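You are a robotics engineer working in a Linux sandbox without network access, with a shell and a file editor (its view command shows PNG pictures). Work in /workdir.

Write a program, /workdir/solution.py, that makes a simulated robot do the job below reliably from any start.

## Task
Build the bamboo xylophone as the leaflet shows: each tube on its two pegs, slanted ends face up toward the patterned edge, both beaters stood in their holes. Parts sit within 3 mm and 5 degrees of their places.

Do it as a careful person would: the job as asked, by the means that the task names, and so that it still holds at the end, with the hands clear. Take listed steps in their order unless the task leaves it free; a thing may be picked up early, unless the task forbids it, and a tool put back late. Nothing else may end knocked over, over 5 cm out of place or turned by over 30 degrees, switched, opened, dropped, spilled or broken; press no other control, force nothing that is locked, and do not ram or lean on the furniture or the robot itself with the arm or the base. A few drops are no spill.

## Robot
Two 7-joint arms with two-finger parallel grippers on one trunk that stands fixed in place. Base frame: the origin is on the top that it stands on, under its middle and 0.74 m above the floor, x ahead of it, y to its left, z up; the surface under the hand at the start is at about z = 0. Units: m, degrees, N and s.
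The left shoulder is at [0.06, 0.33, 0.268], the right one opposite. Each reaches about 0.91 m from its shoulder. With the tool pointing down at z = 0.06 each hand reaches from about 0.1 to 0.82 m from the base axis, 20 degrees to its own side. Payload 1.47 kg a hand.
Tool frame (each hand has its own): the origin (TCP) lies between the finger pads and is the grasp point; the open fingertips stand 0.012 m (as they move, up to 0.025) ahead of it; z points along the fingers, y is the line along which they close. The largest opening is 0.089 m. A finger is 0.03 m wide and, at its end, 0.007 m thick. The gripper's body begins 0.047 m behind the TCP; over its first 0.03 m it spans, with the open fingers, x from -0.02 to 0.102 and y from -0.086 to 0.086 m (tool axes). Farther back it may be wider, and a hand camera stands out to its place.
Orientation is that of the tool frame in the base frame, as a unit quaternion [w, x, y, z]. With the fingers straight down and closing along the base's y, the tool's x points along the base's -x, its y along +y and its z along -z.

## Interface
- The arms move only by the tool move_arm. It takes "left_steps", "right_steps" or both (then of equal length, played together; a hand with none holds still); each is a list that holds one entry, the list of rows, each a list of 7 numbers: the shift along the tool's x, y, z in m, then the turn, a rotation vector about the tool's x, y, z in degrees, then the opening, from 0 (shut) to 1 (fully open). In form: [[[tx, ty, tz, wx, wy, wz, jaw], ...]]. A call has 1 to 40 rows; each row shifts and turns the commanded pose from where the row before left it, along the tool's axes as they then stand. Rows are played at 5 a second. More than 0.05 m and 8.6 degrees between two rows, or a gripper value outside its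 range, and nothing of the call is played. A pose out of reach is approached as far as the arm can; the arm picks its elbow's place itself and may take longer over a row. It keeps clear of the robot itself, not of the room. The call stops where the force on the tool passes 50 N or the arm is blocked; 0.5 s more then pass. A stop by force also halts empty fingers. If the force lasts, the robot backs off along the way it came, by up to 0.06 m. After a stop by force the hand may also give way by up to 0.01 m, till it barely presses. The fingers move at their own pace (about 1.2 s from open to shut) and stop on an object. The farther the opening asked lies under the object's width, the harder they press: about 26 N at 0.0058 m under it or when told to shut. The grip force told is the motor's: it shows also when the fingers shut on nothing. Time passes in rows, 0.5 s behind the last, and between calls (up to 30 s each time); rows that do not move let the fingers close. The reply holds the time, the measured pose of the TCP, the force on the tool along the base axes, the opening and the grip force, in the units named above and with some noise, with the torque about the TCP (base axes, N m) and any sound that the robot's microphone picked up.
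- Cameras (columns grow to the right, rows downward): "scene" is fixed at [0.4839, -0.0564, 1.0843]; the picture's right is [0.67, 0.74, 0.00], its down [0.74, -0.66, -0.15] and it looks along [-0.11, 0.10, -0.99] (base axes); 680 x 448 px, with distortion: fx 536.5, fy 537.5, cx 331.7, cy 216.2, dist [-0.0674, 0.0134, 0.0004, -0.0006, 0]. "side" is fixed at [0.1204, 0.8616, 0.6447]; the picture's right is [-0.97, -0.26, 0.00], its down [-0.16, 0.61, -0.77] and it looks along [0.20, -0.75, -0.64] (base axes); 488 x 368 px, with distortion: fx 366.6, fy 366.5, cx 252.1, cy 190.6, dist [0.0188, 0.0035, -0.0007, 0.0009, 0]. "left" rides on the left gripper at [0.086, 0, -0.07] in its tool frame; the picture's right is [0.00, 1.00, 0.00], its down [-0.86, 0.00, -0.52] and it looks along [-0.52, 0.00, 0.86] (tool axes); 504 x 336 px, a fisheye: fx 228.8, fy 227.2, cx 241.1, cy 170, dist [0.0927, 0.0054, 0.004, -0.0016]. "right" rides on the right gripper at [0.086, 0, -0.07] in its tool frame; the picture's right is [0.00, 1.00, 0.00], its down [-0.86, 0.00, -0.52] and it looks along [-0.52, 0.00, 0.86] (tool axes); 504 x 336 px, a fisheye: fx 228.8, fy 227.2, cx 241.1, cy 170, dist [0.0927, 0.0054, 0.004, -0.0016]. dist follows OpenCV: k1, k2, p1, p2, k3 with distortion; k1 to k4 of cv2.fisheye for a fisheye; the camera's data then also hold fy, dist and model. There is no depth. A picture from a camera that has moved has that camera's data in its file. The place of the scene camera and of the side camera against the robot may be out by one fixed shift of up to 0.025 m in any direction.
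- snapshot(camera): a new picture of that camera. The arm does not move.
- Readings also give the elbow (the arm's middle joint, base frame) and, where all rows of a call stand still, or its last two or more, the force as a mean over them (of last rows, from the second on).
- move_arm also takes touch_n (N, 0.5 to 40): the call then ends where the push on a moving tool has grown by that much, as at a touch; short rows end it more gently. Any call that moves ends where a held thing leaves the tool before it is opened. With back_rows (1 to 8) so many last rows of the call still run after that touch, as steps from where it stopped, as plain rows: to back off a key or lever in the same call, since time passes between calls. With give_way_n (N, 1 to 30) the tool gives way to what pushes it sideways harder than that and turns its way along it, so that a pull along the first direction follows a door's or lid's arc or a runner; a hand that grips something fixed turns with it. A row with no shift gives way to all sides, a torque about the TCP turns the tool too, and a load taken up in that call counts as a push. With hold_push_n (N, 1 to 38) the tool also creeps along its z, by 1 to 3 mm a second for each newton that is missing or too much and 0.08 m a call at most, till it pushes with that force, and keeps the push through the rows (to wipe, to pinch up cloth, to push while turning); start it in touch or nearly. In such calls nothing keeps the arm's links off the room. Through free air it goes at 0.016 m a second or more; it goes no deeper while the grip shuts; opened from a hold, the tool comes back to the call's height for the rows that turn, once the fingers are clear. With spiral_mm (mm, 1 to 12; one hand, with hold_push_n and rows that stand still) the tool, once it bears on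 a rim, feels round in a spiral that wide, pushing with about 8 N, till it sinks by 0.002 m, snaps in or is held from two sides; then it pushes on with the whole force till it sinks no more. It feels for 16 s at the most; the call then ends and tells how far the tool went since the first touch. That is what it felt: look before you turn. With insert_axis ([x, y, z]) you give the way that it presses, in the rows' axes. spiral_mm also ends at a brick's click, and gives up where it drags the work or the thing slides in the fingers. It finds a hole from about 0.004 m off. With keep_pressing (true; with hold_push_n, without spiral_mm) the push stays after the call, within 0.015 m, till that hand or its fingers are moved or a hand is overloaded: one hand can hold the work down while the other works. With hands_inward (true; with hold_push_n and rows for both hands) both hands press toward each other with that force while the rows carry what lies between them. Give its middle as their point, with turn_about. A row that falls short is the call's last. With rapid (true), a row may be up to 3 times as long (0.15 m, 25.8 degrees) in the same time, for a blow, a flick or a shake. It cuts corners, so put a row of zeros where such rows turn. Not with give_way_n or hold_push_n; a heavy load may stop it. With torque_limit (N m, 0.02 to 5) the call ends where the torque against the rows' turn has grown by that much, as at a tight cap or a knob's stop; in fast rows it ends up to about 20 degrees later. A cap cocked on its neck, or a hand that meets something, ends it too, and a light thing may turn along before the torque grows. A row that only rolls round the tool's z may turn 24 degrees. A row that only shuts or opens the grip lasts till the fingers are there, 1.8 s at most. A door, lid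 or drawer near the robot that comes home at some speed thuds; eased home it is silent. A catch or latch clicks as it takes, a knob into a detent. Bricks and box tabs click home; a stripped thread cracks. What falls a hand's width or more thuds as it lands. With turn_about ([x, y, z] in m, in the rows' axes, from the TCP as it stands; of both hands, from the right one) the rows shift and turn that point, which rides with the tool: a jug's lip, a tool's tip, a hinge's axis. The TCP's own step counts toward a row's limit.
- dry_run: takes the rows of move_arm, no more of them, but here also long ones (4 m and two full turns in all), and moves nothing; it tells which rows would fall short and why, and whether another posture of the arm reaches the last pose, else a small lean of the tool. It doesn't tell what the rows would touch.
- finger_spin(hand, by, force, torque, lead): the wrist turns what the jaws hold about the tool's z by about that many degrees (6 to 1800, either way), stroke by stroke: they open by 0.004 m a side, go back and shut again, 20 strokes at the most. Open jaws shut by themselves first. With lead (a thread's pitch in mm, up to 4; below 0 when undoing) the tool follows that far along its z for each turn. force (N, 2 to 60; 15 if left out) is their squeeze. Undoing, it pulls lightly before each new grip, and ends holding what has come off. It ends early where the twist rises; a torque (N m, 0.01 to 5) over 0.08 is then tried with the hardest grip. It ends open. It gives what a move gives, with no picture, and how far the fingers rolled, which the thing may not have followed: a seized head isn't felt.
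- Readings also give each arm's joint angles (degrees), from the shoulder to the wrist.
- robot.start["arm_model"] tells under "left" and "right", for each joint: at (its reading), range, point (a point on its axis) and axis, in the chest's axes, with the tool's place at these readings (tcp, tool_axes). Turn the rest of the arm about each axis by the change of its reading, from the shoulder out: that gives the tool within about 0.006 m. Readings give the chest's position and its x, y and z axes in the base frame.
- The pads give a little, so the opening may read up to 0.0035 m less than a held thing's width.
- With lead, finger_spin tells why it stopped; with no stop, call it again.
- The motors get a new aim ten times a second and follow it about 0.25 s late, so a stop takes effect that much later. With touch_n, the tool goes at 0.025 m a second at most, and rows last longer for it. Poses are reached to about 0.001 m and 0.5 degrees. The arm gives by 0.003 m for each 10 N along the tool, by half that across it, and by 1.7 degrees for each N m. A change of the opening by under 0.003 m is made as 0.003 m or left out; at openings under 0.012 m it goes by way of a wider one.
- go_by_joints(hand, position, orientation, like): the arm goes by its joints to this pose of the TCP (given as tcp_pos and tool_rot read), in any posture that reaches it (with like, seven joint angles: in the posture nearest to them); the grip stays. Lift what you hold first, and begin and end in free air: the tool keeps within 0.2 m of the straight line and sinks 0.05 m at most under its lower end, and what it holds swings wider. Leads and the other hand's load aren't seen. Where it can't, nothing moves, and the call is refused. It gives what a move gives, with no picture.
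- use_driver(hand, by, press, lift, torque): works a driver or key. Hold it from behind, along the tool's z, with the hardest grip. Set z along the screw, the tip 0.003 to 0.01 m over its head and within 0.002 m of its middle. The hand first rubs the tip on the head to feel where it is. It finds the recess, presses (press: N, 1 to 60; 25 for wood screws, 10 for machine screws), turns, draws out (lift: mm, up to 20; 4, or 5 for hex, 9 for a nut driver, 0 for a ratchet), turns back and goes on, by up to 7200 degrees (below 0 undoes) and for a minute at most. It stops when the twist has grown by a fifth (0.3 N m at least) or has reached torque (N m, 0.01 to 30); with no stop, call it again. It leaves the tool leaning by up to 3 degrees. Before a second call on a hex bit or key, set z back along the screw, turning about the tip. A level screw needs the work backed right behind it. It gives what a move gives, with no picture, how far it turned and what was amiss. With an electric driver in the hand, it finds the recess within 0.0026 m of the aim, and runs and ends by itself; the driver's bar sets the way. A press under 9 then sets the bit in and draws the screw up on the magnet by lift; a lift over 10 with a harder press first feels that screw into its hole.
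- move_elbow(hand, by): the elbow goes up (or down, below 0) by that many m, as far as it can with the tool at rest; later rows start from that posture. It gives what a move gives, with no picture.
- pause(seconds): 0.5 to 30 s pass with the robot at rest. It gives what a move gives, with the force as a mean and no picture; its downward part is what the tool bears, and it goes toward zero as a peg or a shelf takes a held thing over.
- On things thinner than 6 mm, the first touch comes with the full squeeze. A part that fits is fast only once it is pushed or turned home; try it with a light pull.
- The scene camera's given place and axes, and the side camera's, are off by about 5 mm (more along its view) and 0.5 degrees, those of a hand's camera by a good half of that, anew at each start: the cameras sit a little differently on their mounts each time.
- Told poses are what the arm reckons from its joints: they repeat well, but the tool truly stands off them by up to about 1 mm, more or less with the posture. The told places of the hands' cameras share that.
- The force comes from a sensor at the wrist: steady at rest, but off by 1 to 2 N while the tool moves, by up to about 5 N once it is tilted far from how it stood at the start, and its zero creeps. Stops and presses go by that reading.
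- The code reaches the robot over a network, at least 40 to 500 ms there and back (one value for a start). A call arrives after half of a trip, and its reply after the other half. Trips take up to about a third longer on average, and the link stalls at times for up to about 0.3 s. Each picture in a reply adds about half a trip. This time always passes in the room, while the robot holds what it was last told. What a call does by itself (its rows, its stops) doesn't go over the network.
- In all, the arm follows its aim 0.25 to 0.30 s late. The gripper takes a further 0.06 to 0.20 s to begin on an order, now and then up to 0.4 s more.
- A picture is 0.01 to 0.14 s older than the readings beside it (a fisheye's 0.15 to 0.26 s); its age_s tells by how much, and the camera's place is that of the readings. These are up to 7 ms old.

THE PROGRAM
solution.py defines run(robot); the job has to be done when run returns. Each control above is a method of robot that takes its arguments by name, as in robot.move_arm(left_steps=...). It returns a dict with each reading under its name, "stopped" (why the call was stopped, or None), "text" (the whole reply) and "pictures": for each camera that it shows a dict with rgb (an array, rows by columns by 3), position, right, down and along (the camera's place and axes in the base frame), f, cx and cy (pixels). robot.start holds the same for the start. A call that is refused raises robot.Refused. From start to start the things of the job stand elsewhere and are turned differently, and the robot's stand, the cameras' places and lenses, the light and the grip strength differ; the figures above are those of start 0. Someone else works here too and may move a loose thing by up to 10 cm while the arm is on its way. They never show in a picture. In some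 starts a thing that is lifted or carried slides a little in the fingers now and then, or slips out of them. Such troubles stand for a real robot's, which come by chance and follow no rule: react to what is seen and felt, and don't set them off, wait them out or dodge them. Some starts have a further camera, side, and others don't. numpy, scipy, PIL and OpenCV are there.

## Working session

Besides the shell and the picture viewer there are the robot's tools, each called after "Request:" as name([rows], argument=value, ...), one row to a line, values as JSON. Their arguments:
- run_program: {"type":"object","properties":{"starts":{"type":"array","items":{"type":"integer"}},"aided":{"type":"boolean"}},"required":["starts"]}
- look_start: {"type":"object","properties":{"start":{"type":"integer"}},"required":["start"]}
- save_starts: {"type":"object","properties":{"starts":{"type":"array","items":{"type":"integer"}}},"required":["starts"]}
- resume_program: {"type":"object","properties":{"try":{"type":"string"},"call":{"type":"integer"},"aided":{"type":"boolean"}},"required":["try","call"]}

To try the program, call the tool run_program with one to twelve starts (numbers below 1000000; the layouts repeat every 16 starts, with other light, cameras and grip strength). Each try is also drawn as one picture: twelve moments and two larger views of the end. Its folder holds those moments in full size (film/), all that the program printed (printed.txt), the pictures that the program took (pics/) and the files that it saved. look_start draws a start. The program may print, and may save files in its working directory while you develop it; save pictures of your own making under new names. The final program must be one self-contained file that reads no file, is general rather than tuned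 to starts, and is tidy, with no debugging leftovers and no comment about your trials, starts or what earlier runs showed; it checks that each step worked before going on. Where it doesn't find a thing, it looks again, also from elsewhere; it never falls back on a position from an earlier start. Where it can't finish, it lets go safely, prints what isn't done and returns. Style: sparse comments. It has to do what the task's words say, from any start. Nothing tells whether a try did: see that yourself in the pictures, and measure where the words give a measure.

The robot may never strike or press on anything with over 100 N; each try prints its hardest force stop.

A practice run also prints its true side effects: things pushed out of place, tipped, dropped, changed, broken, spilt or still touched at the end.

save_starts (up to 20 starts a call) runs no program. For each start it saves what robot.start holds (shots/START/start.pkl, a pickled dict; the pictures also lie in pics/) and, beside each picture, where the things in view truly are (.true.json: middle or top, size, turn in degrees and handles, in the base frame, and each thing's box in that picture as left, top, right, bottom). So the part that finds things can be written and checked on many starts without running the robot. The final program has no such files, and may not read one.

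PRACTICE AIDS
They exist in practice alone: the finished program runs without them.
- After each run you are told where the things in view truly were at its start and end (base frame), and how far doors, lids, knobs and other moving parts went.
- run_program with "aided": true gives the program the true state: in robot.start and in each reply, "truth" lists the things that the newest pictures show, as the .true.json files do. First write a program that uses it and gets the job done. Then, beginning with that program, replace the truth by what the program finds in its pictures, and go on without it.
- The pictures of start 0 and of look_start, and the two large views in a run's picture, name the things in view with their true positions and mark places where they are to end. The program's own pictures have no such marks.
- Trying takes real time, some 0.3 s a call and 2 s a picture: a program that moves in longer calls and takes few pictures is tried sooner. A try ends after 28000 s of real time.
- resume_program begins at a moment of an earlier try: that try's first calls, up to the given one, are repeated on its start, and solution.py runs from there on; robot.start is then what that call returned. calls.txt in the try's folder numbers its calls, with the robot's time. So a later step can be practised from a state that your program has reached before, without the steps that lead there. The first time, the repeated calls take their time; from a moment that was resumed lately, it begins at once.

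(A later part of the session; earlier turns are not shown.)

```bash
cd /workdir && ls && wc -l p*.py && cat mk.sh && cat p1_geom.py
```

```text
b1.py
b2.py
b3.py
b4.py
c1.py
devlib.py
dv.py
e1.py
e10.py
e11.py
e12.py
e13.py
e14.py
e15.py
e16.py
e17.py
e18.py
e19.py
e2.py
e3.py
e4.py
e5.py
e6.py
e7.py
e8.py
e9.py
ed.py
fit0.py
fix5r.npy
fix5r2.npy
geo.py
kin.py
l1.py
lay.py
mk.sh
mkstate.py
p1_geom.py
p2_vision.py
p3_motion.py
p4_job.py
p4_old.py
p5_dev.py
pics
pt.py
pv.py
rs.py
runs
shots
sm.py
solution.py
start0
sv.py
t1.py
t2.py
t3.py
t4.py
truth.py
v
zm.py
  275 p1_geom.py
  330 p2_vision.py
  259 p3_motion.py
  441 p4_job.py
  434 p4_old.py
   57 p5_dev.py
   43 pt.py
    9 pv.py
 1848 total
#!/bin/bash
# mk.sh: dev build; mk.sh final: clean build
cd /workdir
if [ "$1" = final ]; then cat p1_geom.py p2_vision.py p3_motion.py p4_job.py | grep -v '#D$' > solution.py
else cat p1_geom.py p2_vision.py p3_motion.py p4_job.py p5_dev.py > solution.py; fi
python3 -c "import ast;ast.parse(open('solution.py').read())"
"""Builds the bamboo xylophone: two trestles, eight tubes and two beaters, guided by the hand cameras."""
from itertools import islice, product

import cv2
import numpy as np
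from numpy.linalg import inv, norm
from scipy.spatial import cKDTree
from scipy.spatial.transform import Rotation

# Lengths are in m and angles in degrees; a pose is a 4 x 4 matrix.
X, Y, Z = np.eye(3)


def unit(v):
    return v / np.maximum(norm(v, axis=-1, keepdims=True), 1e-12)


def dot(a, b):
    return (a * b).sum(-1)


def shift(v):
    pose = np.eye(4)
    pose[:3, 3] = v
    return pose


def turn(vector):
    pose = np.eye(4)
    pose[:3, :3] = Rotation.from_rotvec(vector, degrees=True).as_matrix()
    return pose


def frame(origin, x, z):
    z = unit(z)
    y = unit(np.cross(z, x))
    pose = shift(origin)
    pose[:3, :3] = np.c_[np.cross(y, z), y, z]
    return pose


def apply(pose, points):
    return np.asarray(points) @ pose[:3, :3].T + pose[:3, 3]


def rotvec(pose):
    return Rotation.from_matrix(pose[:3, :3]).as_rotvec(degrees=True)


def heading(pose):
    """The turn about the vertical, read from the x axis or, if that stands upright, from the y axis."""
    if abs(pose[2, 0]) < 0.9:
        return np.degrees(np.arctan2(pose[1, 0], pose[0, 0]))
    return np.degrees(np.arctan2(-pose[0, 1], pose[1, 1]))


def tilt(pose):
    return np.degrees(np.arccos(np.clip(pose[2, 2], -1, 1)))


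def wrap(angle):
    return (angle + 180) % 360 - 180


def gap(a, b):
    return norm(a[:3, 3] - b[:3, 3]), norm(rotvec(inv(a) @ b))


def grid(*axes):
    return np.stack(np.meshgrid(*axes, indexing='ij'), -1).reshape(-1, len(axes)).astype(float)


def between(a, b, step):
    count = max(int(np.ceil(norm(np.subtract(b, a)) / step)), 1)
    return np.array(a) + (np.arange(count)[:, None] + 0.5) / count * np.subtract(b, a)


def downward(position, yaw, pitch=0):
    """A tool pose with the fingers down and the camera on the side that yaw points away from."""
    return shift(position) @ turn(Z * yaw) @ turn(Y * (180 - pitch))


# ---------------------------------------------------------------- the parts

# Against the table's grey: log brightness, log red / green, log green / blue, and their spreads.
COLOURS = {
    'pink': (0.24, 0.34, -0.21, 0.35, 0.13, 0.11), 'purple': (-0.30, 0.34, -0.69, 0.4, 0.14, 0.17),
    'blue': (-0.34, -0.42, -0.58, 0.4, 0.16, 0.16), 'teal': (-0.32, -0.76, -0.08, 0.4, 0.22, 0.12),
    'green': (-0.39, -0.57, 0.43, 0.4, 0.18, 0.16), 'yellow': (0.09, 0.09, 0.80, 0.35, 0.11, 0.17),
    'orange': (-0.21, 0.48, 0.56, 0.35, 0.11, 0.14), 'red': (-0.50, 0.97, 0.03, 0.4, 0.2, 0.12),
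    'bamboo': (0.05, 0.10, 0.27, 0.28, 0.08, 0.09), 'rail': (-0.65, 0.24, 0.21, 0.3, 0.1, 0.1),
    'board': (-0.62, 0.28, -0.01, 0.28, 0.16, 0.07), 'dark': (-1.25, 0.04, 0.05, 0.35, 0.1, 0.12),
    'grey': (-0.05, 0.0, 0.0, 0.35, 0.06, 0.06), 'hole': (-1.7, 0.1, 0.15, 0.55, 0.5, 0.5)}
NAMES = list(COLOURS)
PALETTE = np.array(list(COLOURS.values()))

TUBE_RADIUS, BORE = 0.009, 0.0065
SLANT, SLANT_START = 1.2, -0.0065
BOARD_TOP = 0.018
LEG_HOLES = [[(-0.06955, side * 0.03135), (0.06955, side * 0.04778)] for side in (1, -1)]
BEATER_HOLES = [(-0.127, 0.025), (-0.127, -0.025)]
PEG_X = (np.arange(8) - 3.5) * 0.0282
PEG_TIP = 0.0775 + 0.008 * np.arange(8)
CUSHION = 0.0569 + 0.008 * np.arange(8)
RAIL = 0.0768
TRESTLE_FOOT = 0.006
BEATER_FOOT, BEATER_HEAD = 0.004, 0.116
LEAFLET_TOP = np.array([0, 0.054, 0.263])


class Shape:
    """A part's model: outlines to fit, coloured spots to search for, and balls to keep clear of."""

    def __init__(self, centre):
        self.centre = np.array(centre, float)
        self.rods, self.marks, self.spots, self.balls = np.zeros((0, 8)), np.zeros((0, 17)), np.zeros((0, 5)), np.zeros((0, 4))
        self.rests = [np.eye(4)]

    def add(self, table, *columns):
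        count = len(columns[0])
        columns = [np.broadcast_to(c, (count, 3) if np.ndim(c) else (count, 1)) for c in columns]
        setattr(self, table, np.vstack([getattr(self, table), np.hstack(columns)]))

    def spot(self, points, colour, weight):
        self.add('spots', np.reshape(points, (-1, 3)), NAMES.index(colour), weight / (np.size(points) / 3))

    def mark(self, points, along, out, colour, face, other=0 * Z, group=0):
        """An edge with the colour inside it. It shows where just one of its two faces does."""
        self.add('marks', points, along, out, face, other, NAMES.index(colour), group)

    def rod(self, a, b, radius, colour):
        self.add('rods', [a], b, radius, NAMES.index(colour))
        self.add('balls', between(a, b, max(radius, 0.006)), radius)

    def rim(self, centre, axis, radius, colour, kind, count=16, group=0):
        angle = (np.arange(count)[:, None] + 0.5) * 2 * np.pi / count
        side = unit(np.cross(axis, Y))
        radial = np.cos(angle) * side + np.sin(angle) * np.cross(axis, side)
        out, face, other = {'hole': (radial, axis, 0 * Z), 'paint': (axis, radial, 0 * Z),
                            'end': (axis + radial, axis, radial)}[kind]
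        self.mark(centre + radius * radial, np.cross(axis, radial), out, colour, face, other, group)

    def slab(self, half_x, half_y, colour):
        for out, along, far, half in ((X, Y, half_x, half_y), (Y, X, half_y, half_x)):
            for side in (1, -1):
                middle = side * far * out + BOARD_TOP * Z
                edge = between(middle - (half - 0.005) * along, middle + (half - 0.005) * along, 0.008)
                self.mark(edge, along, side * out, colour, Z, side * out)
                self.spot(edge[::3] - side * 0.007 * out, colour, 0.15)
                self.spot(edge[::3] + side * 0.022 * out, colour, -0.2)
        self.spot(grid(np.linspace(-0.7, 0.7, 5) * half_x, [-half_y / 2, 0, half_y / 2], [BOARD_TOP]), colour, 0.4)
        self.add('balls', grid(*[np.linspace(0.008 - h, h - 0.008, int(h / 0.007)) for h in (half_x, half_y)], [0.009]), 0.009)


def board_shape():
    shape = Shape(BOARD_TOP * Z)
    shape.slab(0.14, 0.075, 'board')
    for hole, radius in zip(LEG_HOLES[0] + LEG_HOLES[1] + BEATER_HOLES, [0.0046] * 4 + [0.0037] * 2):
        shape.rim(np.r_[hole, BOARD_TOP], Z, radius, 'hole', 'hole', group=1)
    shape.seed = 'board', BOARD_TOP * Z, 0.02
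    return shape


def stand_shape():
    shape = Shape(BOARD_TOP * Z)
    shape.slab(0.125, 0.0425, 'bamboo')
    shape.seed = 'bamboo', BOARD_TOP * Z, 0.015
    return shape


def trestle_shape():
    """x runs from the low end to the high one; z = 0 is the table when the trestle is seated."""
    shape = Shape(RAIL * Z)
    slope = X + Z * 8 / 28.2
    ends = RAIL * Z - 0.1078 * slope, RAIL * Z + 0.1078 * slope
    shape.rod(*ends, 0.0058, 'rail')
    for end, side in zip(ends, (-1, 1)):
        shape.rim(end, unit(side * slope), 0.0058, 'rail', 'end', 12)
    for x in (-0.07, 0.07):
        shape.rod((x, 0, BOARD_TOP + 0.004), RAIL * Z + x * slope - 0.008 * Z, 0.0063, 'rail')
        shape.add('balls', [(x, 0, TRESTLE_FOOT + 0.004), (x, 0, BOARD_TOP)], 0.004)
        shape.spot(between((x, 0, 0.025), RAIL * Z + x * slope, 0.02), 'rail', 0.05)
    for x, top, tip in zip(PEG_X, CUSHION, PEG_TIP):
        shape.rod((x, 0, top + 0.002), (x, 0, tip - 0.003), 0.002, 'bamboo')
        shape.rim(np.array([x, 0, top]), Z, 0.0053, 'dark', 'end', 16, group=1)
        shape.spot([x, 0, top - 0.002], 'dark', 0.03)
        shape.spot([x, 0, tip - 0.008], 'bamboo', 0.02)
    middle = between(*ends, 0.01)
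    shape.spot(middle, 'rail', 0.7)
    shape.spot(np.vstack([middle[::2] + 0.014 * Y, middle[::2] - 0.014 * Y]), 'rail', -0.5)
    shape.spot([ends[0] - 0.012 * slope, ends[1] + 0.012 * slope], 'rail', -0.1)
    shape.seed = 'rail', RAIL * Z, 0.006
    shape.feet = grid([-0.07, 0.07], [0], [TRESTLE_FOOT])
    return shape


def beater_shape():
    shape = Shape(BEATER_HEAD * Z)
    shape.rod((BEATER_FOOT + 0.003) * Z, (BEATER_HEAD - 0.006) * Z, 0.00275, 'bamboo')
    shape.rod((BEATER_HEAD - 0.005) * Z, (BEATER_HEAD + 0.005) * Z, 0.0079, 'red')
    for side in (1, -1):
        shape.rim((BEATER_HEAD + side * 0.006) * Z, side * Z, 0.0079, 'red', 'end', 24, group=1)
    shape.rim(BEATER_FOOT * Z, -Z, 0.002, 'bamboo', 'end', 12, group=2)
    shape.spot(grid([-0.003, 0.003], [-0.003, 0.003], [BEATER_HEAD]), 'red', 0.8)
    shape.spot(grid([-0.015, 0.015], [-0.015, 0.015], [BEATER_HEAD]), 'red', -1)
    shape.spot(between(0.025 * Z, 0.095 * Z, 0.012), 'bamboo', 0.2)
    shape.seed = 'red', BEATER_HEAD * Z, 0.003
    shape.feet = np.array([BEATER_FOOT * Z])
    return shape


def tube_shape(index):
    """x points to the slanted end and z to the side that its cut faces."""
    shape = Shape(0 * Z)
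    colour, r, band = NAMES[index], TUBE_RADIUS, 0.013
    half = shape.half = 0.055 + 0.006 * index
    shape.holes = np.array([X, -X]) * (0.0281 + 0.00328 * index)
    shape.rod(-half * X, -band * X, r, 'bamboo')
    shape.rod(-band * X, band * X, r, colour)
    shape.rod(band * X, (half - 0.016) * X, r, 'bamboo')
    shape.add('balls', [(half - 0.008) * X], r)
    for side in (1, -1):
        shape.rim(side * band * X, side * X, r, colour, 'paint', 24)
    shape.rim(-half * X, -X, r, 'bamboo', 'end', 24, group=2)

    angle = (np.arange(16) + 0.5) * np.pi / 8
    c, s = np.cos(angle), np.sin(angle)
    for hole, side in product(shape.holes, (1, -1)):
        z = side * np.sqrt(r ** 2 - (0.0026 * s) ** 2)
        shape.mark(hole + np.c_[0.0026 * c, 0.0026 * s, z], np.c_[-s, c, 0 * c], np.c_[c, s, 0 * c], 'hole', side * Z, group=1)

    angle = (np.arange(32) + 0.5) * np.pi / 16
    radial = np.c_[0 * angle, np.cos(angle), np.sin(angle)]
    cut = np.where(radial[:, 2:] * r > SLANT_START, unit(X + SLANT * Z), X)
    edge = r * radial + X * (half - SLANT * np.maximum(r * radial[:, 2:] - SLANT_START, 0))
    shape.mark(edge, np.cross(cut, radial), cut + radial, 'bamboo', cut, radial, group=2)
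    cut, radial = cut[radial[:, 2] > 0.2], radial[radial[:, 2] > 0.2]
    edge = BORE * radial + X * (half - SLANT * (BORE * radial[:, 2:] - SLANT_START))
    shape.mark(edge, np.cross(cut, radial), radial - SLANT * X * radial[:, 2:], 'hole', cut, group=2)

    body = np.vstack([between(side * 0.018 * X, side * (half - 0.012) * X, 0.012) for side in (1, -1)])
    shape.spot(grid([-0.009, 0, 0.009], [-0.005, 0.005], [0.003]), colour, 0.5)
    shape.spot(np.vstack([body + 0.005 * Y, body - 0.005 * Y]), 'bamboo', 0.5)
    shape.spot(grid([-0.019, 0.019], [0], [0.003]), colour, -0.3)
    shape.spot(grid([0], [-0.014, 0.014], [0]), colour, -0.3)
    shape.spot(np.vstack([body + 0.014 * Y, body - 0.014 * Y]), 'bamboo', -0.3)
    shape.rests = [shift(r * Z)]
    shape.seed = colour, 0 * Z, 0.004
    shape.feet = shape.holes - r * Z
    return shape


def leaflet_shape():
    """A sheet that leans on two struts. It is only an obstacle."""
    shape = Shape(0 * Z)
    foot, top, half = -0.0965 * Y, LEAFLET_TOP, 0.21 * X
    for a, b in ((foot - half, foot + half), (top - half, top + half), (foot - half, top - half), (foot + half, top + half)):
        shape.mark(np.linspace(a, b, 16)[1:-1], unit(b - a), 0 * Z, 'grey', 0 * Z)
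    for u, v in grid(np.linspace(-1, 1, 22), np.linspace(0, 1, 16)):
        shape.add('balls', [u * half + foot + v * (top - foot)], 0.017)
    for side, y, z in grid([-1, 1], np.arange(-0.08, 0.08, 0.02), np.arange(0, 0.19, 0.02)):
        if z <= min(1.75 * (y + 0.0965), 2.5 * (0.075 - y)):
            shape.add('balls', [(side * 0.125, y, z)], 0.017)
    return shape


def combined(base, members):
    """One shape to search for, made of a base and the parts on it (pairs of shape and pose on the base)."""
    shape = Shape(base.centre)
    shape.seed = base.seed
    shape.spots = np.vstack([base.spots] + [np.c_[apply(pose, s.spots[:, :3]), s.spots[:, 3:]] * (1, 1, 1, 1, 0.3) for s, pose in members])
    shape.spots[:, 4] /= 1 + 0.3 * len(members)
    return shape
```

```bash
cd /workdir && cat p2_vision.py
```

```text
# ---------------------------------------------------------------- seeing

def segment_gap(a, b, c, d):
    """Least distances between the segments a-b and c-d."""
    u, v, w = b - a, d - c, a - c
    uu, vv, uv, uw, vw = dot(u, u), dot(v, v), dot(u, v), dot(u, w), dot(v, w)
    s = np.clip((uv * vw - vv * uw) / np.maximum(uu * vv - uv ** 2, 1e-14), 0, 1)
    t = np.clip((uv * s + vw) / vv, 0, 1)
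    s = np.clip((uv * t - uw) / uu, 0, 1)
    return norm(w + s[..., None] * u - t[..., None] * v, axis=-1)


def fingertip(opening):
    """How far the fingertips stand ahead of the TCP."""
    return np.interp(opening, [0, 0.018, 0.03, 0.05, 0.07, 0.089], [0.0244, 0.0253, 0.0248, 0.0227, 0.0185, 0.012])


def finger_boxes(opening):
    """Fingers and their links in the tool frame, as rows of low and high corner."""
    inner, tip = opening / 2, fingertip(opening)
    boxes = np.array([[[-0.015, inner, tip - 0.009], [0.015, inner + 0.007, tip]],
                      [[-0.015, inner, tip - 0.041], [0.015, inner + 0.0135, tip - 0.009]],
                      [[-0.013, inner, tip - 0.055], [0.013, inner + 0.022, tip - 0.041]],
                      [[-0.013, 0.006, tip - 0.063], [0.013, inner + 0.036, tip - 0.055]],
                      [[-0.013, 0.006, -0.08], [0.013, min(inner + 0.052, 0.088), tip - 0.063]]])
    return np.vstack([boxes, np.sort(boxes * (1, -1, 1), axis=1)])


def tones(rgb):
    level = np.log((np.maximum(rgb, 0) + 0.08) / 1.08)
    return np.stack([level.mean(-1), level[..., 0] - level[..., 1], level[..., 1] - level[..., 2]], -1)


def misfit(tone, colour):
    return (((tone - PALETTE[colour, :3]) / PALETTE[colour, 3:]) ** 2).sum(-1)


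class View:
    """One picture of a hand camera, white balanced on the table."""

    def __init__(self, picture, tool, opening, mount):
        self.lens = {key: np.array(picture[key], float) for key in ('f', 'fy', 'cx', 'cy', 'dist')}
        self.tool, self.opening = tool, opening
        self.remount(mount)
        self.rgb = cv2.GaussianBlur(np.asarray(picture['rgb'], np.float32), (0, 0), 0.6)
        self.rgb /= self.white()
        self.odds = None

    def remount(self, mount):
        self.camera = self.tool @ mount
        self.eye = self.camera[:3, 3]

    def white(self):
        points = grid(np.arange(0.05, 0.5, 0.01), np.arange(-0.6, 0.6, 0.01), [0])
        seen = self.read(self.rgb, points[self.open_to(points)])
        if len(seen) < 50:
            seen = self.rgb[:200:4, ::4].reshape(-1, 3)
        tone = tones(seen / np.percentile(seen, 75))
        seen = seen[(norm(tone[:, 1:], axis=1) < 0.22) & (tone[:, 0] > -0.7)]
        for width in (0.2, 0.1):
            if len(seen) < 20:
                return np.median(self.rgb, (0, 1))
            white = np.median(seen, 0)
            seen = seen[norm(tones(seen / white) * (0.4, 1, 1), axis=1) < width]
        return white

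    def project(self, points):
        x, y, z = np.moveaxis((points - self.eye) @ self.camera[:3, :3], -1, 0)
        r = np.hypot(x, y)
        angle = np.arctan2(r, z)
        scale = angle * np.polyval(np.r_[self.lens['dist'][::-1], 1], np.minimum(angle, 1.4) ** 2) / np.maximum(r, 1e-9)
        return self.lens['f'] * scale * x + self.lens['cx'], self.lens['fy'] * scale * y + self.lens['cy']

    def read(self, image, points):
        u, v = self.project(points)
        u, v = np.clip(u, 0, image.shape[1] - 1.001), np.clip(v, 0, image.shape[0] - 1.001)
        i, j = v.astype(int), u.astype(int)
        a, b = (v - i)[..., None], (u - j)[..., None]
        return (image[i, j] * (1 - b) + image[i, j + 1] * b) * (1 - a) + (image[i + 1, j] * (1 - b) + image[i + 1, j + 1] * b) * a

    def open_to(self, points):
        """Which points lie in the picture and are not behind the fingers."""
        u, v = self.project(points)
        if not hasattr(self, 'mask'):
            self.mask = np.zeros(self.rgb.shape[:2], np.uint8)
            self.mask[4:-16, 4:-4] = 1
            rows, columns = np.indices(self.mask.shape)
            self.mask[np.hypot(columns - self.lens['cx'], rows - self.lens['cy']) > 1.15 * self.lens['f']] = 0
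            for box in finger_boxes(self.opening):
                corners = grid(*box.T)
                edges = np.vstack([corners + t * (corners[k] - corners) for k in range(8) for t in (0, 0.25, 0.5)])
                hull = cv2.convexHull(np.int32(np.c_[self.project(apply(self.tool, edges))].round()))
                cv2.fillConvexPoly(self.mask, hull, 0)
                cv2.polylines(self.mask, [hull], True, 0, 5)
        height, width = self.mask.shape
        return self.mask[np.clip(v, 0, height - 1).astype(int), np.clip(u, 0, width - 1).astype(int)] > 0

    def colours(self):
        """For each pixel, how likely each colour is."""
        if self.odds is None:
            tone = tones(self.rgb)
            odds = np.stack([np.exp(-0.5 * misfit(tone, k)) for k in range(NAMES.index('hole'))], -1)
            self.odds = np.float32(odds / (odds.sum(-1, keepdims=True) + 0.004))
        return self.odds

    def outline(self, shape, pose, others):
        """Points on the edges that a part shows, with the direction across each, its colour and its group."""
        eye = apply(inv(pose), self.eye)
        point, along, out, face, other = np.split(shape.marks[:, :15], 5, axis=1)
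        sight = unit(eye - point)
        shown = (dot(face, sight) > np.where(other.any(1), 0, 0.3)) != (dot(other, sight) > 0)
        rows = [np.c_[point, along, out, shape.marks[:, 15:]][shown]]
        for rod in shape.rods:
            axis, radius = unit(rod[3:6] - rod[:3]), rod[6]
            middle = between(rod[:3], rod[3:6], 0.004)
            across = eye - rod[:3] - dot(eye - rod[:3], axis) * axis
            if norm(across) > 0.2 * norm(eye - middle.mean(0)):
                lean = radius / norm(across)
                for side in (1, -1):
                    out = side * np.cross(axis, unit(across)) * np.sqrt(max(1 - lean ** 2, 0)) + lean * unit(across)
                    rows.append(np.c_[middle + radius * out, np.tile(np.r_[axis, out, rod[7], 0], (len(middle), 1))])
        rows = np.vstack(rows)
        point, along, out = apply(pose, rows[:, :3]), rows[:, 3:6] @ pose[:3, :3].T, rows[:, 6:9] @ pose[:3, :3].T
        sight = unit(self.eye - point)
        across = np.cross(along, sight)
        shown = self.open_to(point) & (norm(across, axis=1) > 0.3 * norm(along, axis=1))
        for rods, skip, margin in ((placed_rods(shape, pose), 0.012, -0.0015), (others, 0, 0.001)):
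            near = (point + skip * sight)[shown, None]
            shown[shown] = (segment_gap(near, self.eye, rods[:, :3], rods[:, 3:6]) > rods[:, 6] + margin).all(1)
        across = unit(across) * np.sign(dot(across, out))[:, None]
        return point[shown], across[shown], rows[shown, 9].astype(int), rows[shown, 10].astype(int)

    def edges(self, point, across, colour, reach):
        """How many pixels outward the edge of that colour lies from each point (NaN if there is none)."""
        pixel = norm(point - self.eye, axis=1) / self.lens['f']
        steps = np.arange(-reach - 2, reach + 2.1, 0.5)
        rgb = self.read(self.rgb, point[:, None] + steps[:, None] * (pixel[:, None] * across)[:, None])
        mix = rgb @ np.array([[0.1, 1, 0], [0.2, -1, 1], [0.05, 0, -1]])
        slope = norm(mix[:, 6:-2] - mix[:, 2:-6], axis=-1)
        wrong = np.sqrt(misfit(tones(rgb), colour[:, None]))
        inside, outside = np.minimum(wrong[:, :-8], wrong[:, 1:-7]), np.maximum(wrong[:, 8:], wrong[:, 7:-1])
        worth = np.sqrt(slope) * np.clip(outside - inside, 0, 1.5) / (1 + (inside / 2.5) ** 4) / (1 + (steps[4:-4] / reach) ** 2)
        peak = (slope[:, 1:-1] >= slope[:, :-2]) & (slope[:, 1:-1] > slope[:, 2:]) & (slope[:, 1:-1] > 0.025)
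        rows, best = np.arange(len(point)), np.argmax(worth[:, 1:-1] * peak, 1) + 1
        a, b, c = slope[rows, best - 1], slope[rows, best], slope[rows, best + 1]
        offset = steps[best + 4] + 0.25 * (a - c) / np.minimum(a - 2 * b + c, -1e-9)
        return np.where(peak[rows, best - 1] & (worth[rows, best] > 0.04), offset, np.nan), pixel


NO_RODS = np.zeros((0, 8))


def placed_rods(shape, pose):
    return np.c_[apply(pose, shape.rods[:, :3]), apply(pose, shape.rods[:, 3:6]), shape.rods[:, 6:]]


def solve(slopes, offsets, spreads, start, noise):
    """Robust least squares for a step; each unknown already lies `start` from where it is expected."""
    step = np.zeros(len(spreads))
    for width in (4, 2, 1, 0.6, 0.6):
        weight = 1 / (1 + ((offsets - slopes @ step) / width) ** 2) ** 2 / noise ** 2
        step = np.linalg.solve(slopes.T @ (slopes * weight[:, None]) + np.diag(1 / spreads ** 2),
                               slopes.T @ (weight * offsets) - start / spreads ** 2)
    return step, offsets - slopes @ step


def measure(view, shape, pose, others, reach, pivot):
    """Edge offsets, how they change as the part moves about a pivot and with each colour's bias, and their groups."""
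    point, across, colour, group = view.outline(shape, pose, others)
    offset, pixel = view.edges(point, across, colour, reach)
    local, across = apply(inv(pivot), point), across @ pivot[:3, :3]
    slopes = np.c_[across, np.radians(np.cross(local, across))] / pixel[:, None]
    return offset, slopes, np.eye(len(NAMES))[colour], group


def nudged(shape, pose, step):
    return pose @ shift(shape.centre + step[:3]) @ turn(step[3:6]) @ shift(-shape.centre)


def fit(shape, pose, views, spreads, others=NO_RODS, reaches=(9, 5, 3, 2, 2), members=()):
    """The pose at which a part's edges meet those in the pictures, and the share found of each group of edges.

    The spreads (mm and degrees) say how far off the given pose may be. Members are shapes with their poses on the part.
    """
    spreads = np.r_[np.array(spreads[:3]) / 1000, spreads[3:], [0.2] * len(NAMES)]
    moved, pieces = np.zeros(len(spreads)), [(shape, np.eye(4)), *members]
    for reach in reaches:
        rods, pivot = [placed_rods(piece, pose @ place) for piece, place in pieces], pose @ shift(shape.centre)
        data = [measure(view, piece, pose @ place, np.vstack([others] + rods[:k] + rods[k + 1:]), reach, pivot)
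                for view in views for k, (piece, place) in enumerate(pieces)]
        offset, slopes, biases, group = map(np.concatenate, zip(*data))
        found = ~np.isnan(offset)
        step, rest = solve(np.c_[slopes, biases][found], offset[found], spreads, moved, max(0.5, 0.05 * found.sum() ** 0.5))
        moved[:6] += step[:6]
        pose = nudged(shape, pose, step)
    found[found] = abs(rest) < 0.9
    return pose, np.array([found[group == g].sum() / ((group == g).sum() + 3) for g in range(3)])


def likeness(shape, poses, views):
    """How well the colours in the pictures agree with the part at each of these poses."""
    points = shape.spots[:, :3] @ poses[:, :3, :3].transpose(0, 2, 1) + poses[:, None, :3, 3]
    colour, weight = shape.spots[:, 3].astype(int), shape.spots[:, 4]
    total, count = np.zeros(points.shape[:2]), np.full(points.shape[:2], 1e-3)
    for view in views:
        near = view.open_to(points[:, ::5]).any(1)
        u, v = view.project(points[near])
        odds = view.colours()
        i, j = np.clip(v + 0.5, 0, odds.shape[0] - 1).astype(int), np.clip(u + 0.5, 0, odds.shape[1] - 1).astype(int)
        sure = view.mask[i, j] / dot(points[near] - view.eye, points[near] - view.eye) ** 2
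        total[near] += sure * odds[i, j, colour]
        count[near] += sure
    return total / count @ weight


def search(shape, views, area, rests=None, keep=6):
    """The likeliest places of a part within an area (low and high corner), best first, with their scores."""
    colour, anchor, step = shape.seed
    poses = []
    for rest in shape.rests if rests is None else rests:
        seeds = grid(*[np.arange(low, high, step) for low, high in np.transpose(area)], [apply(rest, anchor)[2]])
        votes = np.max([view.read(view.colours()[..., [NAMES.index(colour)]], seeds)[:, 0] * view.open_to(seeds) for view in views], 0)
        seeds = seeds[votes > 0.4]
        base = shift(-apply(rest, anchor)) @ rest
        turns = np.array([turn(Z * yaw) @ base for yaw in range(0, 360, 10)])
        batch = np.tile(turns, (len(seeds), 1, 1))
        batch[:, :3, 3] += np.repeat(seeds, len(turns), 0)
        poses.append(batch)
    poses = np.concatenate(poses)
    scores = np.concatenate([[]] + [likeness(shape, poses[k:k + 4000], views) for k in range(0, len(poses), 4000)])
    found = []
    while len(found) < keep and scores.max(initial=0) > 0.1:
        pose = poses[np.argmax(scores)]
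        scores[norm(poses[:, :3, 3] - pose[:3, 3], axis=1) < 0.025] = 0
        for size in (1, 0.5, 0.5, 0.25):
            middle = apply(pose, anchor)
            trials = np.array([shift(middle + size * step * np.array([x, y, 0])) @ turn(Z * size * 6 * yaw) @ shift(-middle) @ pose
                               for x, y, yaw in product((0, 1, -1), repeat=3)])
            score = likeness(shape, trials, views)
            pose = trials[np.argmax(score)]
        found.append((score.max(), pose))
    return sorted(found, key=lambda item: -item[0])


def calibrate(shape, pose, mount, groups):
    """How a hand camera truly sits on its mount, from views of one flat thing that lies on the table.

    The views of a group differ only in the wrist's roll, so they share the arm's own small error.
    """
    spreads = np.r_[0.01, 0.01, 0.0002, 0.03, 0.03, 5, [0.003] * 3, [0.4] * 3, [0.2] * len(NAMES),
                    np.tile([0.0006] * 3 + [0.1] * 3, len(groups))]
    moved = np.zeros(len(spreads))
    for reach in (9, 6, 4, 2, 2, 2):
        offsets, rows = [], []
        for k, group in enumerate(groups):
            seen = nudged(shape, pose, moved[-6 * len(groups):][6 * k:])
            for view in group:
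                view.remount(mount)
                offset, slopes, biases, _ = measure(view, shape, seen, NO_RODS, reach, seen @ shift(shape.centre))
                relative = inv(view.camera) @ seen @ shift(shape.centre)
                push, twist = slopes[:, :3] @ relative[:3, :3].T, slopes[:, 3:] @ relative[:3, :3].T
                offsets.append(offset)
                rows.append(np.c_[slopes, -push, -twist - np.radians(np.cross(relative[:3, 3], push)), biases,
                                  np.kron(np.eye(len(groups))[k], slopes)])
        offset, rows = np.concatenate(offsets), np.vstack(rows)
        found = ~np.isnan(offset)
        step, rest = solve(rows[found], offset[found], spreads, moved, 0.2)
        step[12:12 + len(NAMES)] = 0
        moved += step
        pose, mount = nudged(shape, pose, step), mount @ shift(step[6:9]) @ turn(step[9:12])
    print('   groups', (moved[-6 * len(groups):].reshape(-1, 6) * ([1000] * 3 + [1] * 3))[-2:].ravel(), np.median(abs(rest)))  #D
    return mount, pose, (abs(rest) < 0.6).sum() / max(len(offset), 1)


def contrast(shape, poses, views):
    """How sharply the brightness changes across all four edges of a sheet at each of these poses."""
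    rotations = poses[:, :3, :3].transpose(0, 2, 1)
    points, along = shape.marks[:, :3] @ rotations + poses[:, None, :3, 3], shape.marks[:, 3:6] @ rotations
    normal = unit(np.cross(along[:, :1], along[:, -1:]))
    total, count = np.zeros(points.shape[:2]), np.full(points.shape[:2], 0.2)
    for view in views:
        level = np.log(view.rgb.mean(-1, keepdims=True) + 0.1)
        seen = view.open_to(points) & (abs(dot(normal, unit(points - view.eye))) > 0.1)
        point, sight = points[seen], points[seen] - view.eye
        step = 2 * norm(sight, axis=1, keepdims=True) / view.lens['f']
        across = step * unit(np.cross(along[seen], sight))
        ahead = np.cross(across, unit(sight))
        change = [abs(view.read(level, point + d) - view.read(level, point - d))[:, 0] for d in (across, ahead)]
        total[seen] += np.clip((change[0] - 2 * change[1]) / 0.1, 0, 1)
        count[seen] += 1
    return ((total / count).reshape(len(poses), 4, -1).mean(2) + 0.02).prod(1) ** 0.25


def find_leaflets(shape, views):
    """Each long straight line is tried as a leaflet's top edge."""
    poses, cell = [], 0.002
    for view in views:
        span = np.arange(-0.4, 0.4, cell)
        points = grid(span + view.eye[0], span + view.eye[1], [LEAFLET_TOP[2]])
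        flat = np.clip(150 * view.read(view.rgb, points).mean(-1), 0, 255).reshape(len(span), -1)
        lines = cv2.createLineSegmentDetector().detect(np.uint8(flat.T))[0]
        for ends in [] if lines is None else lines.reshape(-1, 2, 2) * cell + span[0] + view.eye[:2]:
            ends = np.c_[ends, [LEAFLET_TOP[2]] * 2]
            length = norm(ends[1] - ends[0])
            if 0.07 < length < 0.44 and view.open_to(ends.mean(0)):
                slides = np.arange(length / 2 - 0.22, 0.22 - length / 2, 0.008)
                for side in (1, -1):
                    pose = frame(ends.mean(0), side * (ends[1] - ends[0]), Z)
                    poses += [pose @ shift(slide * X - LEAFLET_TOP) for slide in slides]
    poses, found = np.reshape(poses, (-1, 4, 4)), []
    scores = contrast(shape, poses, views)
    for _ in range(12):
        if scores.max(initial=0) < 0.15:
            break
        pose = poses[np.argmax(scores)]
        scores[norm((poses - pose)[:, :2].reshape(-1, 8), axis=1) < 0.06] = 0
        for size in (2, 1, 1, 0.5):
            trials = np.array([pose @ shift(size * np.array([0.003 * x, 0.002 * y, 0])) @ turn(Z * size * 0.6 * yaw)
                               for x, y, yaw in product((0, 1, -1), repeat=3)])
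            score = contrast(shape, trials, views)
            pose = trials[np.argmax(score)]
        found.append((score.max(), pose))
    leaflets = []
    for score, pose in sorted(found, key=lambda item: -item[0]):
        print('   leaflet', round(score, 2), show(pose))  #D
        if score > 0.6 and all(norm(pose[:3, 3] - other[:3, 3]) > 0.42 for other in leaflets):
            leaflets.append(pose)
    return leaflets
```

```bash
cd /workdir && cat p3_motion.py
```

```text
# ---------------------------------------------------------------- moving

UPPER_ARM, FOREARM, HAND = np.array([[0.0525, 0, 0.293], [-0.0775, 0, 0.3426], [-0.076, 0, 0.2468]])
JOINT_LOW = np.array([-175, -116, -175, 35, -175, -95, -175])
JOINT_HIGH = np.array([175, 118, 175, 181, 175, 178, 175])
WIDEST = 0.089
TRAVEL_HEIGHT = 0.37
BODY_BOXES = np.array([[[-0.035, -0.055, -0.16], [0.035, 0.055, -0.047]], [[-0.057, -0.02, -0.125], [-0.03, 0.02, -0.082]],
                       [[0.076, -0.018, -0.1], [0.114, 0.018, -0.063]], [[0.035, -0.016, -0.128], [0.085, 0.016, -0.08]]])


class Setback(Exception):
    """A step did not go as planned."""


def about_z(angle):
    c, s, o = np.cos(angle), np.sin(angle), 0 * angle
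    return np.stack([c, -s, o, s, c, o, o, o, o + 1], -1).reshape(np.shape(angle) + (3, 3))


def about_y(angle):
    c, s, o = np.cos(angle), np.sin(angle), 0 * angle
    return np.stack([c, o, s, o, o + 1, o, -s, o, c], -1).reshape(np.shape(angle) + (3, 3))


def line_of_poses(a, b, step, angle):
    vector = rotvec(inv(a) @ b)
    count = int(max(norm(b[:3, 3] - a[:3, 3]) / step, norm(vector) / angle)) + 1
    return [shift(t * (b - a)[:3, 3]) @ a @ turn(t * vector) for t in np.arange(1, count + 1) / count]


class Room:
    """Everything to keep clear of, as balls (rows of x, y, z and radius)."""

    def __init__(self, balls):
        self.balls, self.tree, self.wide = balls, cKDTree(balls[:, :3]), balls[balls[:, 3] > 0.03]

    def clearance(self, tool, opening, load=None):
        """The least gap to the hand and to the balls that it holds (given in the tool frame)."""
        boxes = np.vstack([finger_boxes(opening), BODY_BOXES])
        balls = self.balls[self.tree.query_ball_point(apply(tool, [0.02, 0, -0.07]), 0.24)]
        local = ((balls[:, :3] - tool[:3, 3]) @ tool[:3, :3])[:, None]
        gaps = norm(np.maximum(np.maximum(boxes[:, 0] - local, local - boxes[:, 1]), 0), axis=-1) - balls[:, 3:]
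        lowest = tool[2, 3] + (boxes * tool[2, :3]).min(1).sum(1).min()
        least = min(gaps.min(initial=0.1), lowest)
        if load is not None:
            load = np.c_[apply(tool, load[:, :3]), load[:, 3]]
            least = min(least, self.gaps(load).min(), (load[:, 2] - load[:, 3]).min())
        return least

    def gaps(self, balls):
        distance, near = self.tree.query(balls[:, :3], 6)
        wide = norm(balls[:, None, :3] - self.wide[:, :3], axis=-1) - self.wide[:, 3]
        return np.c_[distance - self.balls[near, 3], wide].min(1) - balls[:, 3]

    def spares(self, tool, elbow, wrist):
        """Whether the arm's links keep off the room (the robot keeps off itself)."""
        balls = self.balls[(self.balls[:, 2] > 0.05) & (self.balls[:, 3] < 0.03)]
        flange, top = apply(tool, [[0, 0, -0.17], [0, 0, -0.26]])
        for a, b, radius in ((flange, top, 0.047), (top, wrist, 0.055), (wrist, elbow, 0.07)):
            along = np.clip(dot(balls[:, :3] - a, b - a) / dot(b - a, b - a), 0, 1)[:, None]
            if (norm(a + along * (b - a) - balls[:, :3], axis=1) < radius + balls[:, 3]).any() or b[2] < radius + 0.01:
                return False
        return True


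class Arm:
    def __init__(self, robot, name):
        self.robot, self.name = robot, name
        self.side = 1 if name == 'left' else -1
        self.shoulder = np.array([0.06, 0.33 * self.side, 0.268])
        self.signs = np.array([-self.side, 1] * 3 + [-self.side])
        self.read(robot.start)
        self.aim, self.jaw, self.parked = self.pose, WIDEST, False
        picture = robot.start['pictures'][name]
        self.mount = inv(self.pose) @ frame(picture['position'], picture['right'], np.array(picture['along']))

    def read(self, reply):
        w, x, y, z = reply[self.name + '_tool_rot']
        self.pose = shift(reply[self.name + '_tcp_pos'])
        self.pose[:3, :3] = Rotation.from_quat([x, y, z, w]).as_matrix()
        self.joints = np.array(reply[self.name + '_joint angles'])
        self.opening = reply[self.name + '_gripper_width']
        self.force = np.array(reply[self.name + '_wrist_force'])
        self.reply = reply  #D
        return reply.get('stopped')

    def chain(self, joints):
        """The tool's pose, and each joint's axis and place."""
        angles = np.radians(joints) * self.signs
        turns = about_z(angles), about_y(angles)
        rotation, point, axes, points = np.eye(3), self.shoulder, [], []
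        for k, link in enumerate((0 * Z, 0 * Z, UPPER_ARM, FOREARM, 0 * Z, HAND, 0 * Z)):
            axes.append(rotation[:, 2 - k % 2] * self.signs[k])
            points.append(point)
            rotation = rotation @ turns[k % 2][k]
            point = point + rotation @ link
        pose = shift(point)
        pose[:3, :3] = rotation * (-1, -1, 1)
        return pose, np.array(axes), np.array(points)

    def postures(self, pose):
        """Joint angles that reach a pose, the most natural first."""
        q7 = np.radians(np.tile(np.arange(-174, 175, 1.0), 2))
        hand = pose[:3, :3] @ about_z(-q7 - np.pi)
        wrist = pose[:3, 3] - hand @ HAND - self.shoulder
        upper, fore = norm(UPPER_ARM), norm(FOREARM)
        with np.errstate(invalid='ignore'):
            q4 = np.arccos((dot(wrist, wrist) - upper ** 2 - fore ** 2) / (2 * upper * fore))
            q4 += np.arctan2(UPPER_ARM[0], UPPER_ARM[2]) - np.arctan2(FOREARM[0], FOREARM[2])
            a, b = about_y(-q4) @ UPPER_ARM + FOREARM, np.einsum('nji,nj->ni', hand, wrist)
            q5 = np.arcsin(-b[:, 1] / a[:, 0])
        q5[len(q5) // 2:] = np.pi - q5[len(q5) // 2:]
        q6 = np.arctan2(a[:, 0] * np.cos(q5), a[:, 2]) - np.arctan2(b[:, 0], b[:, 2])
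        r = hand @ about_y(-q6) @ about_z(-q5) @ about_y(-q4)
        q = np.c_[np.arctan2(r[:, 1, 2], r[:, 0, 2]), np.arccos(np.clip(r[:, 2, 2], -1, 1)),
                  np.arctan2(r[:, 2, 1], -r[:, 2, 0]), q4, q5, q6, q7]
        q = wrap(np.degrees(np.vstack([q, q * (1, -1, 1, 1, 1, 1, 1) + np.pi * np.array([1, 0, 1, 0, 0, 0, 0])])) * self.signs)
        q = q[(np.minimum(q - JOINT_LOW, JOINT_HIGH - q) > 2).all(1) & (abs(q[:, [2, 4]]) < 90).all(1)]
        return q[np.argsort(self.strain(q))]

    @staticmethod
    def strain(joints):
        margin = np.minimum(joints - JOINT_LOW, JOINT_HIGH - joints)
        return (np.maximum(20 - margin, 0) ** 2).sum(-1) / 100 + (joints[..., 2] / 60) ** 2 + (joints[..., 4] / 60) ** 2

    def follow(self, joints, poses, room):
        """The joint angles after the tool has passed through these poses, or None if the arm can't do that."""
        last = self.chain(joints)[0]
        for waypoint in poses:
            for pose in line_of_poses(last, waypoint, 0.04, 12):
                for attempt in range(6):
                    tool, axes, points = self.chain(joints)
                    error = np.r_[(pose - tool)[:3, 3], np.radians(rotvec(pose @ inv(tool)))]
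                    if norm(error) < 0.003:
                        break
                    joints = joints + np.degrees(np.linalg.pinv(np.c_[np.cross(axes, tool[:3, 3] - points), axes].T) @ error)
                if attempt == 5 or (np.minimum(joints - JOINT_LOW, JOINT_HIGH - joints) < 2).any():
                    return None
                if not room.spares(tool, points[3], points[4]):
                    return None
            last = waypoint
        return joints

    def rows(self, poses, step, angle):
        rows, last = [], self.aim
        for waypoint in poses:
            for pose in line_of_poses(last, waypoint, step, angle):
                change = inv(last) @ pose
                rows.append([float(v) for v in (*change[:3, 3], *rotvec(change), self.jaw / WIDEST)])
                last = pose
        return rows

    def can_follow(self, poses):
        try:
            text = self.robot.dry_run(**{self.name + '_steps': [self.rows(poses, 1, 90)]})['text']
        except self.robot.Refused as refusal:
            text = str(refusal)
        if 'every row is in reach' not in text: print('   dry run:', text[:400])  #D
        return 'every row is in reach' in text

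    def play(self, rows, **options):
        self.parked = False
        return self.read(self.robot.move_arm(**{self.name + '_steps': [rows]}, **options))

    def move(self, poses, step=0.035, **options):
        """Goes through the poses in straight lines; returns why it stopped short, if it did."""
        rows, stopped = self.rows(poses, step, 7), None
        for first in range(0, len(rows), 40):
            stopped = stopped or self.play(rows[first:first + 40], **options)
        distance, angle = gap(self.pose, poses[-1])
        MOVES.append((self.name, self.aim, poses[-1], self.pose, stopped, options))  #D
        if (distance > 0.002 or angle > 1) and not options.get('touch_n') == 3: print('   off', show(inv(poses[-1]) @ self.pose), stopped and stopped[:200])  #D
        if not stopped and (distance > 0.012 or angle > 5):
            stopped = 'it fell short'
        self.aim = self.pose if stopped or distance > 0.002 or angle > 1.2 else poses[-1]
        return stopped

    def go(self, poses, **options):
        stopped = self.move(poses, **options)
        if stopped:
            raise Setback(f'the {self.name} arm stopped: {stopped}')

    def jump(self, pose, joints=None, halve=True):
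        """Goes by the joints, which is safe only at the travel height."""
        joints = next(iter(self.postures(pose)), None) if joints is None else joints
        if joints is None:
            return False
        x, y, z, w = Rotation.from_matrix(pose[:3, :3]).as_quat().tolist()
        try:
            reply = self.robot.go_by_joints(hand=self.name, position=pose[:3, 3].tolist(), orientation=[w, x, y, z], like=joints.tolist())
        except self.robot.Refused as refusal:
            print('   refused', show(pose), joints, refusal)  #D
            middle = (self.joints + joints) / 2
            halfway = self.chain(middle)[0]
            halfway[2, 3] = max(halfway[2, 3], TRAVEL_HEIGHT)
            return halve and self.jump(halfway, middle, False) and self.jump(pose, joints, False)
        stopped = self.read(reply)
        self.aim, self.parked = self.pose if stopped or gap(pose, self.pose)[0] > 0.003 else pose, False
        return not stopped

    def grip(self, opening):
        if opening != self.jaw:
            self.jaw = opening
            self.play(self.rows([self.aim], 1, 1))

    def look(self):
        self.read(self.robot.pause(seconds=0.5))
        picture = self.robot.snapshot(camera=self.name)['pictures'][self.name]
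        record(self, picture)  #D
        return View(picture, self.pose, self.opening, self.mount)


def find_routes(arm, joints, room, start, end, opening, load=None):
    """Yields ways from one tool pose to another, low and short ones first, each with the joint angles at its end."""
    least = np.clip(min(room.clearance(pose, opening, load) for pose in (start, end)) - 0.001, -0.002, 0.001)
    a, b = start[:3, 3], end[:3, 3]
    levels = np.unique(np.r_[a[2], b[2], np.arange(min(a[2], b[2]) + 0.025, 0.42, 0.025)])
    swing = wrap(heading(end) - heading(start))
    aside = unit(np.cross(b - a, Z))
    high_ways = []
    for detour, yaw in product((0, 0.07, -0.07, 0.15, -0.15), (swing, swing - 360 * np.sign(swing))):
        count = int(max((norm(b - a) + 2 * abs(detour)) / 0.025, abs(yaw) / 10)) + 1
        lean = rotvec(inv(turn(Z * yaw) @ start) @ end)
        track = [shift((a + t * (b - a) + np.sin(np.pi * t) * detour * aside) * (1, 1, 0)) @ turn(Z * yaw * t) @ shift(-a) @ start @ turn(t * lean)
                 for t in np.linspace(0, 1, count + 1)]
        if arm.follow(joints, [shift((a[2] + k / count * (b - a)[2]) * Z) @ pose for k, pose in enumerate(track)], NO_ROOM) is None:
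            continue
        margins = np.minimum(least + 0.006 * np.minimum(np.arange(count + 1), np.arange(count, -1, -1)), 0.014)
        free = np.array([[room.clearance(shift(z * Z) @ pose, opening, load) for z in levels] for pose in track]) >= margins[:, None]
        poses = [shift(levels[level] * Z) @ track[k] for k, level in lowest_way(free, levels, *np.searchsorted(levels, (a[2], b[2])))]
        last = arm.follow(joints, poses, room) if poses else None
        if last is not None:
            top = max(pose[2, 3] for pose in poses)
            if top < max(a[2], b[2]) + 0.12:
                yield poses, last
            else:
                high_ways.append((top, poses, last))
    for _, poses, last in sorted(high_ways, key=lambda way: way[0]):
        yield poses, last


def lowest_way(free, levels, first, last):
    """The lowest way through a table of free places (along the track by height), as pairs of indices."""
    ways = {first: (0, [])}
    for k, column in enumerate(free):
        runs = np.cumsum(~column)
        reached = {}
        for level in np.flatnonzero(column):
            options = [(cost + 3 * abs(levels[level] - levels[old]) + levels[level], way + [(k, old)] + [(k, level)] * int(old != level))
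                       for old, (cost, way) in ways.items() if column[old] and runs[old] == runs[level]]
            if options:
                reached[level] = min(options)
        ways = reached
    return ways[last][1] if last in ways else []


NO_ROOM = Room(np.zeros((0, 4)))
```

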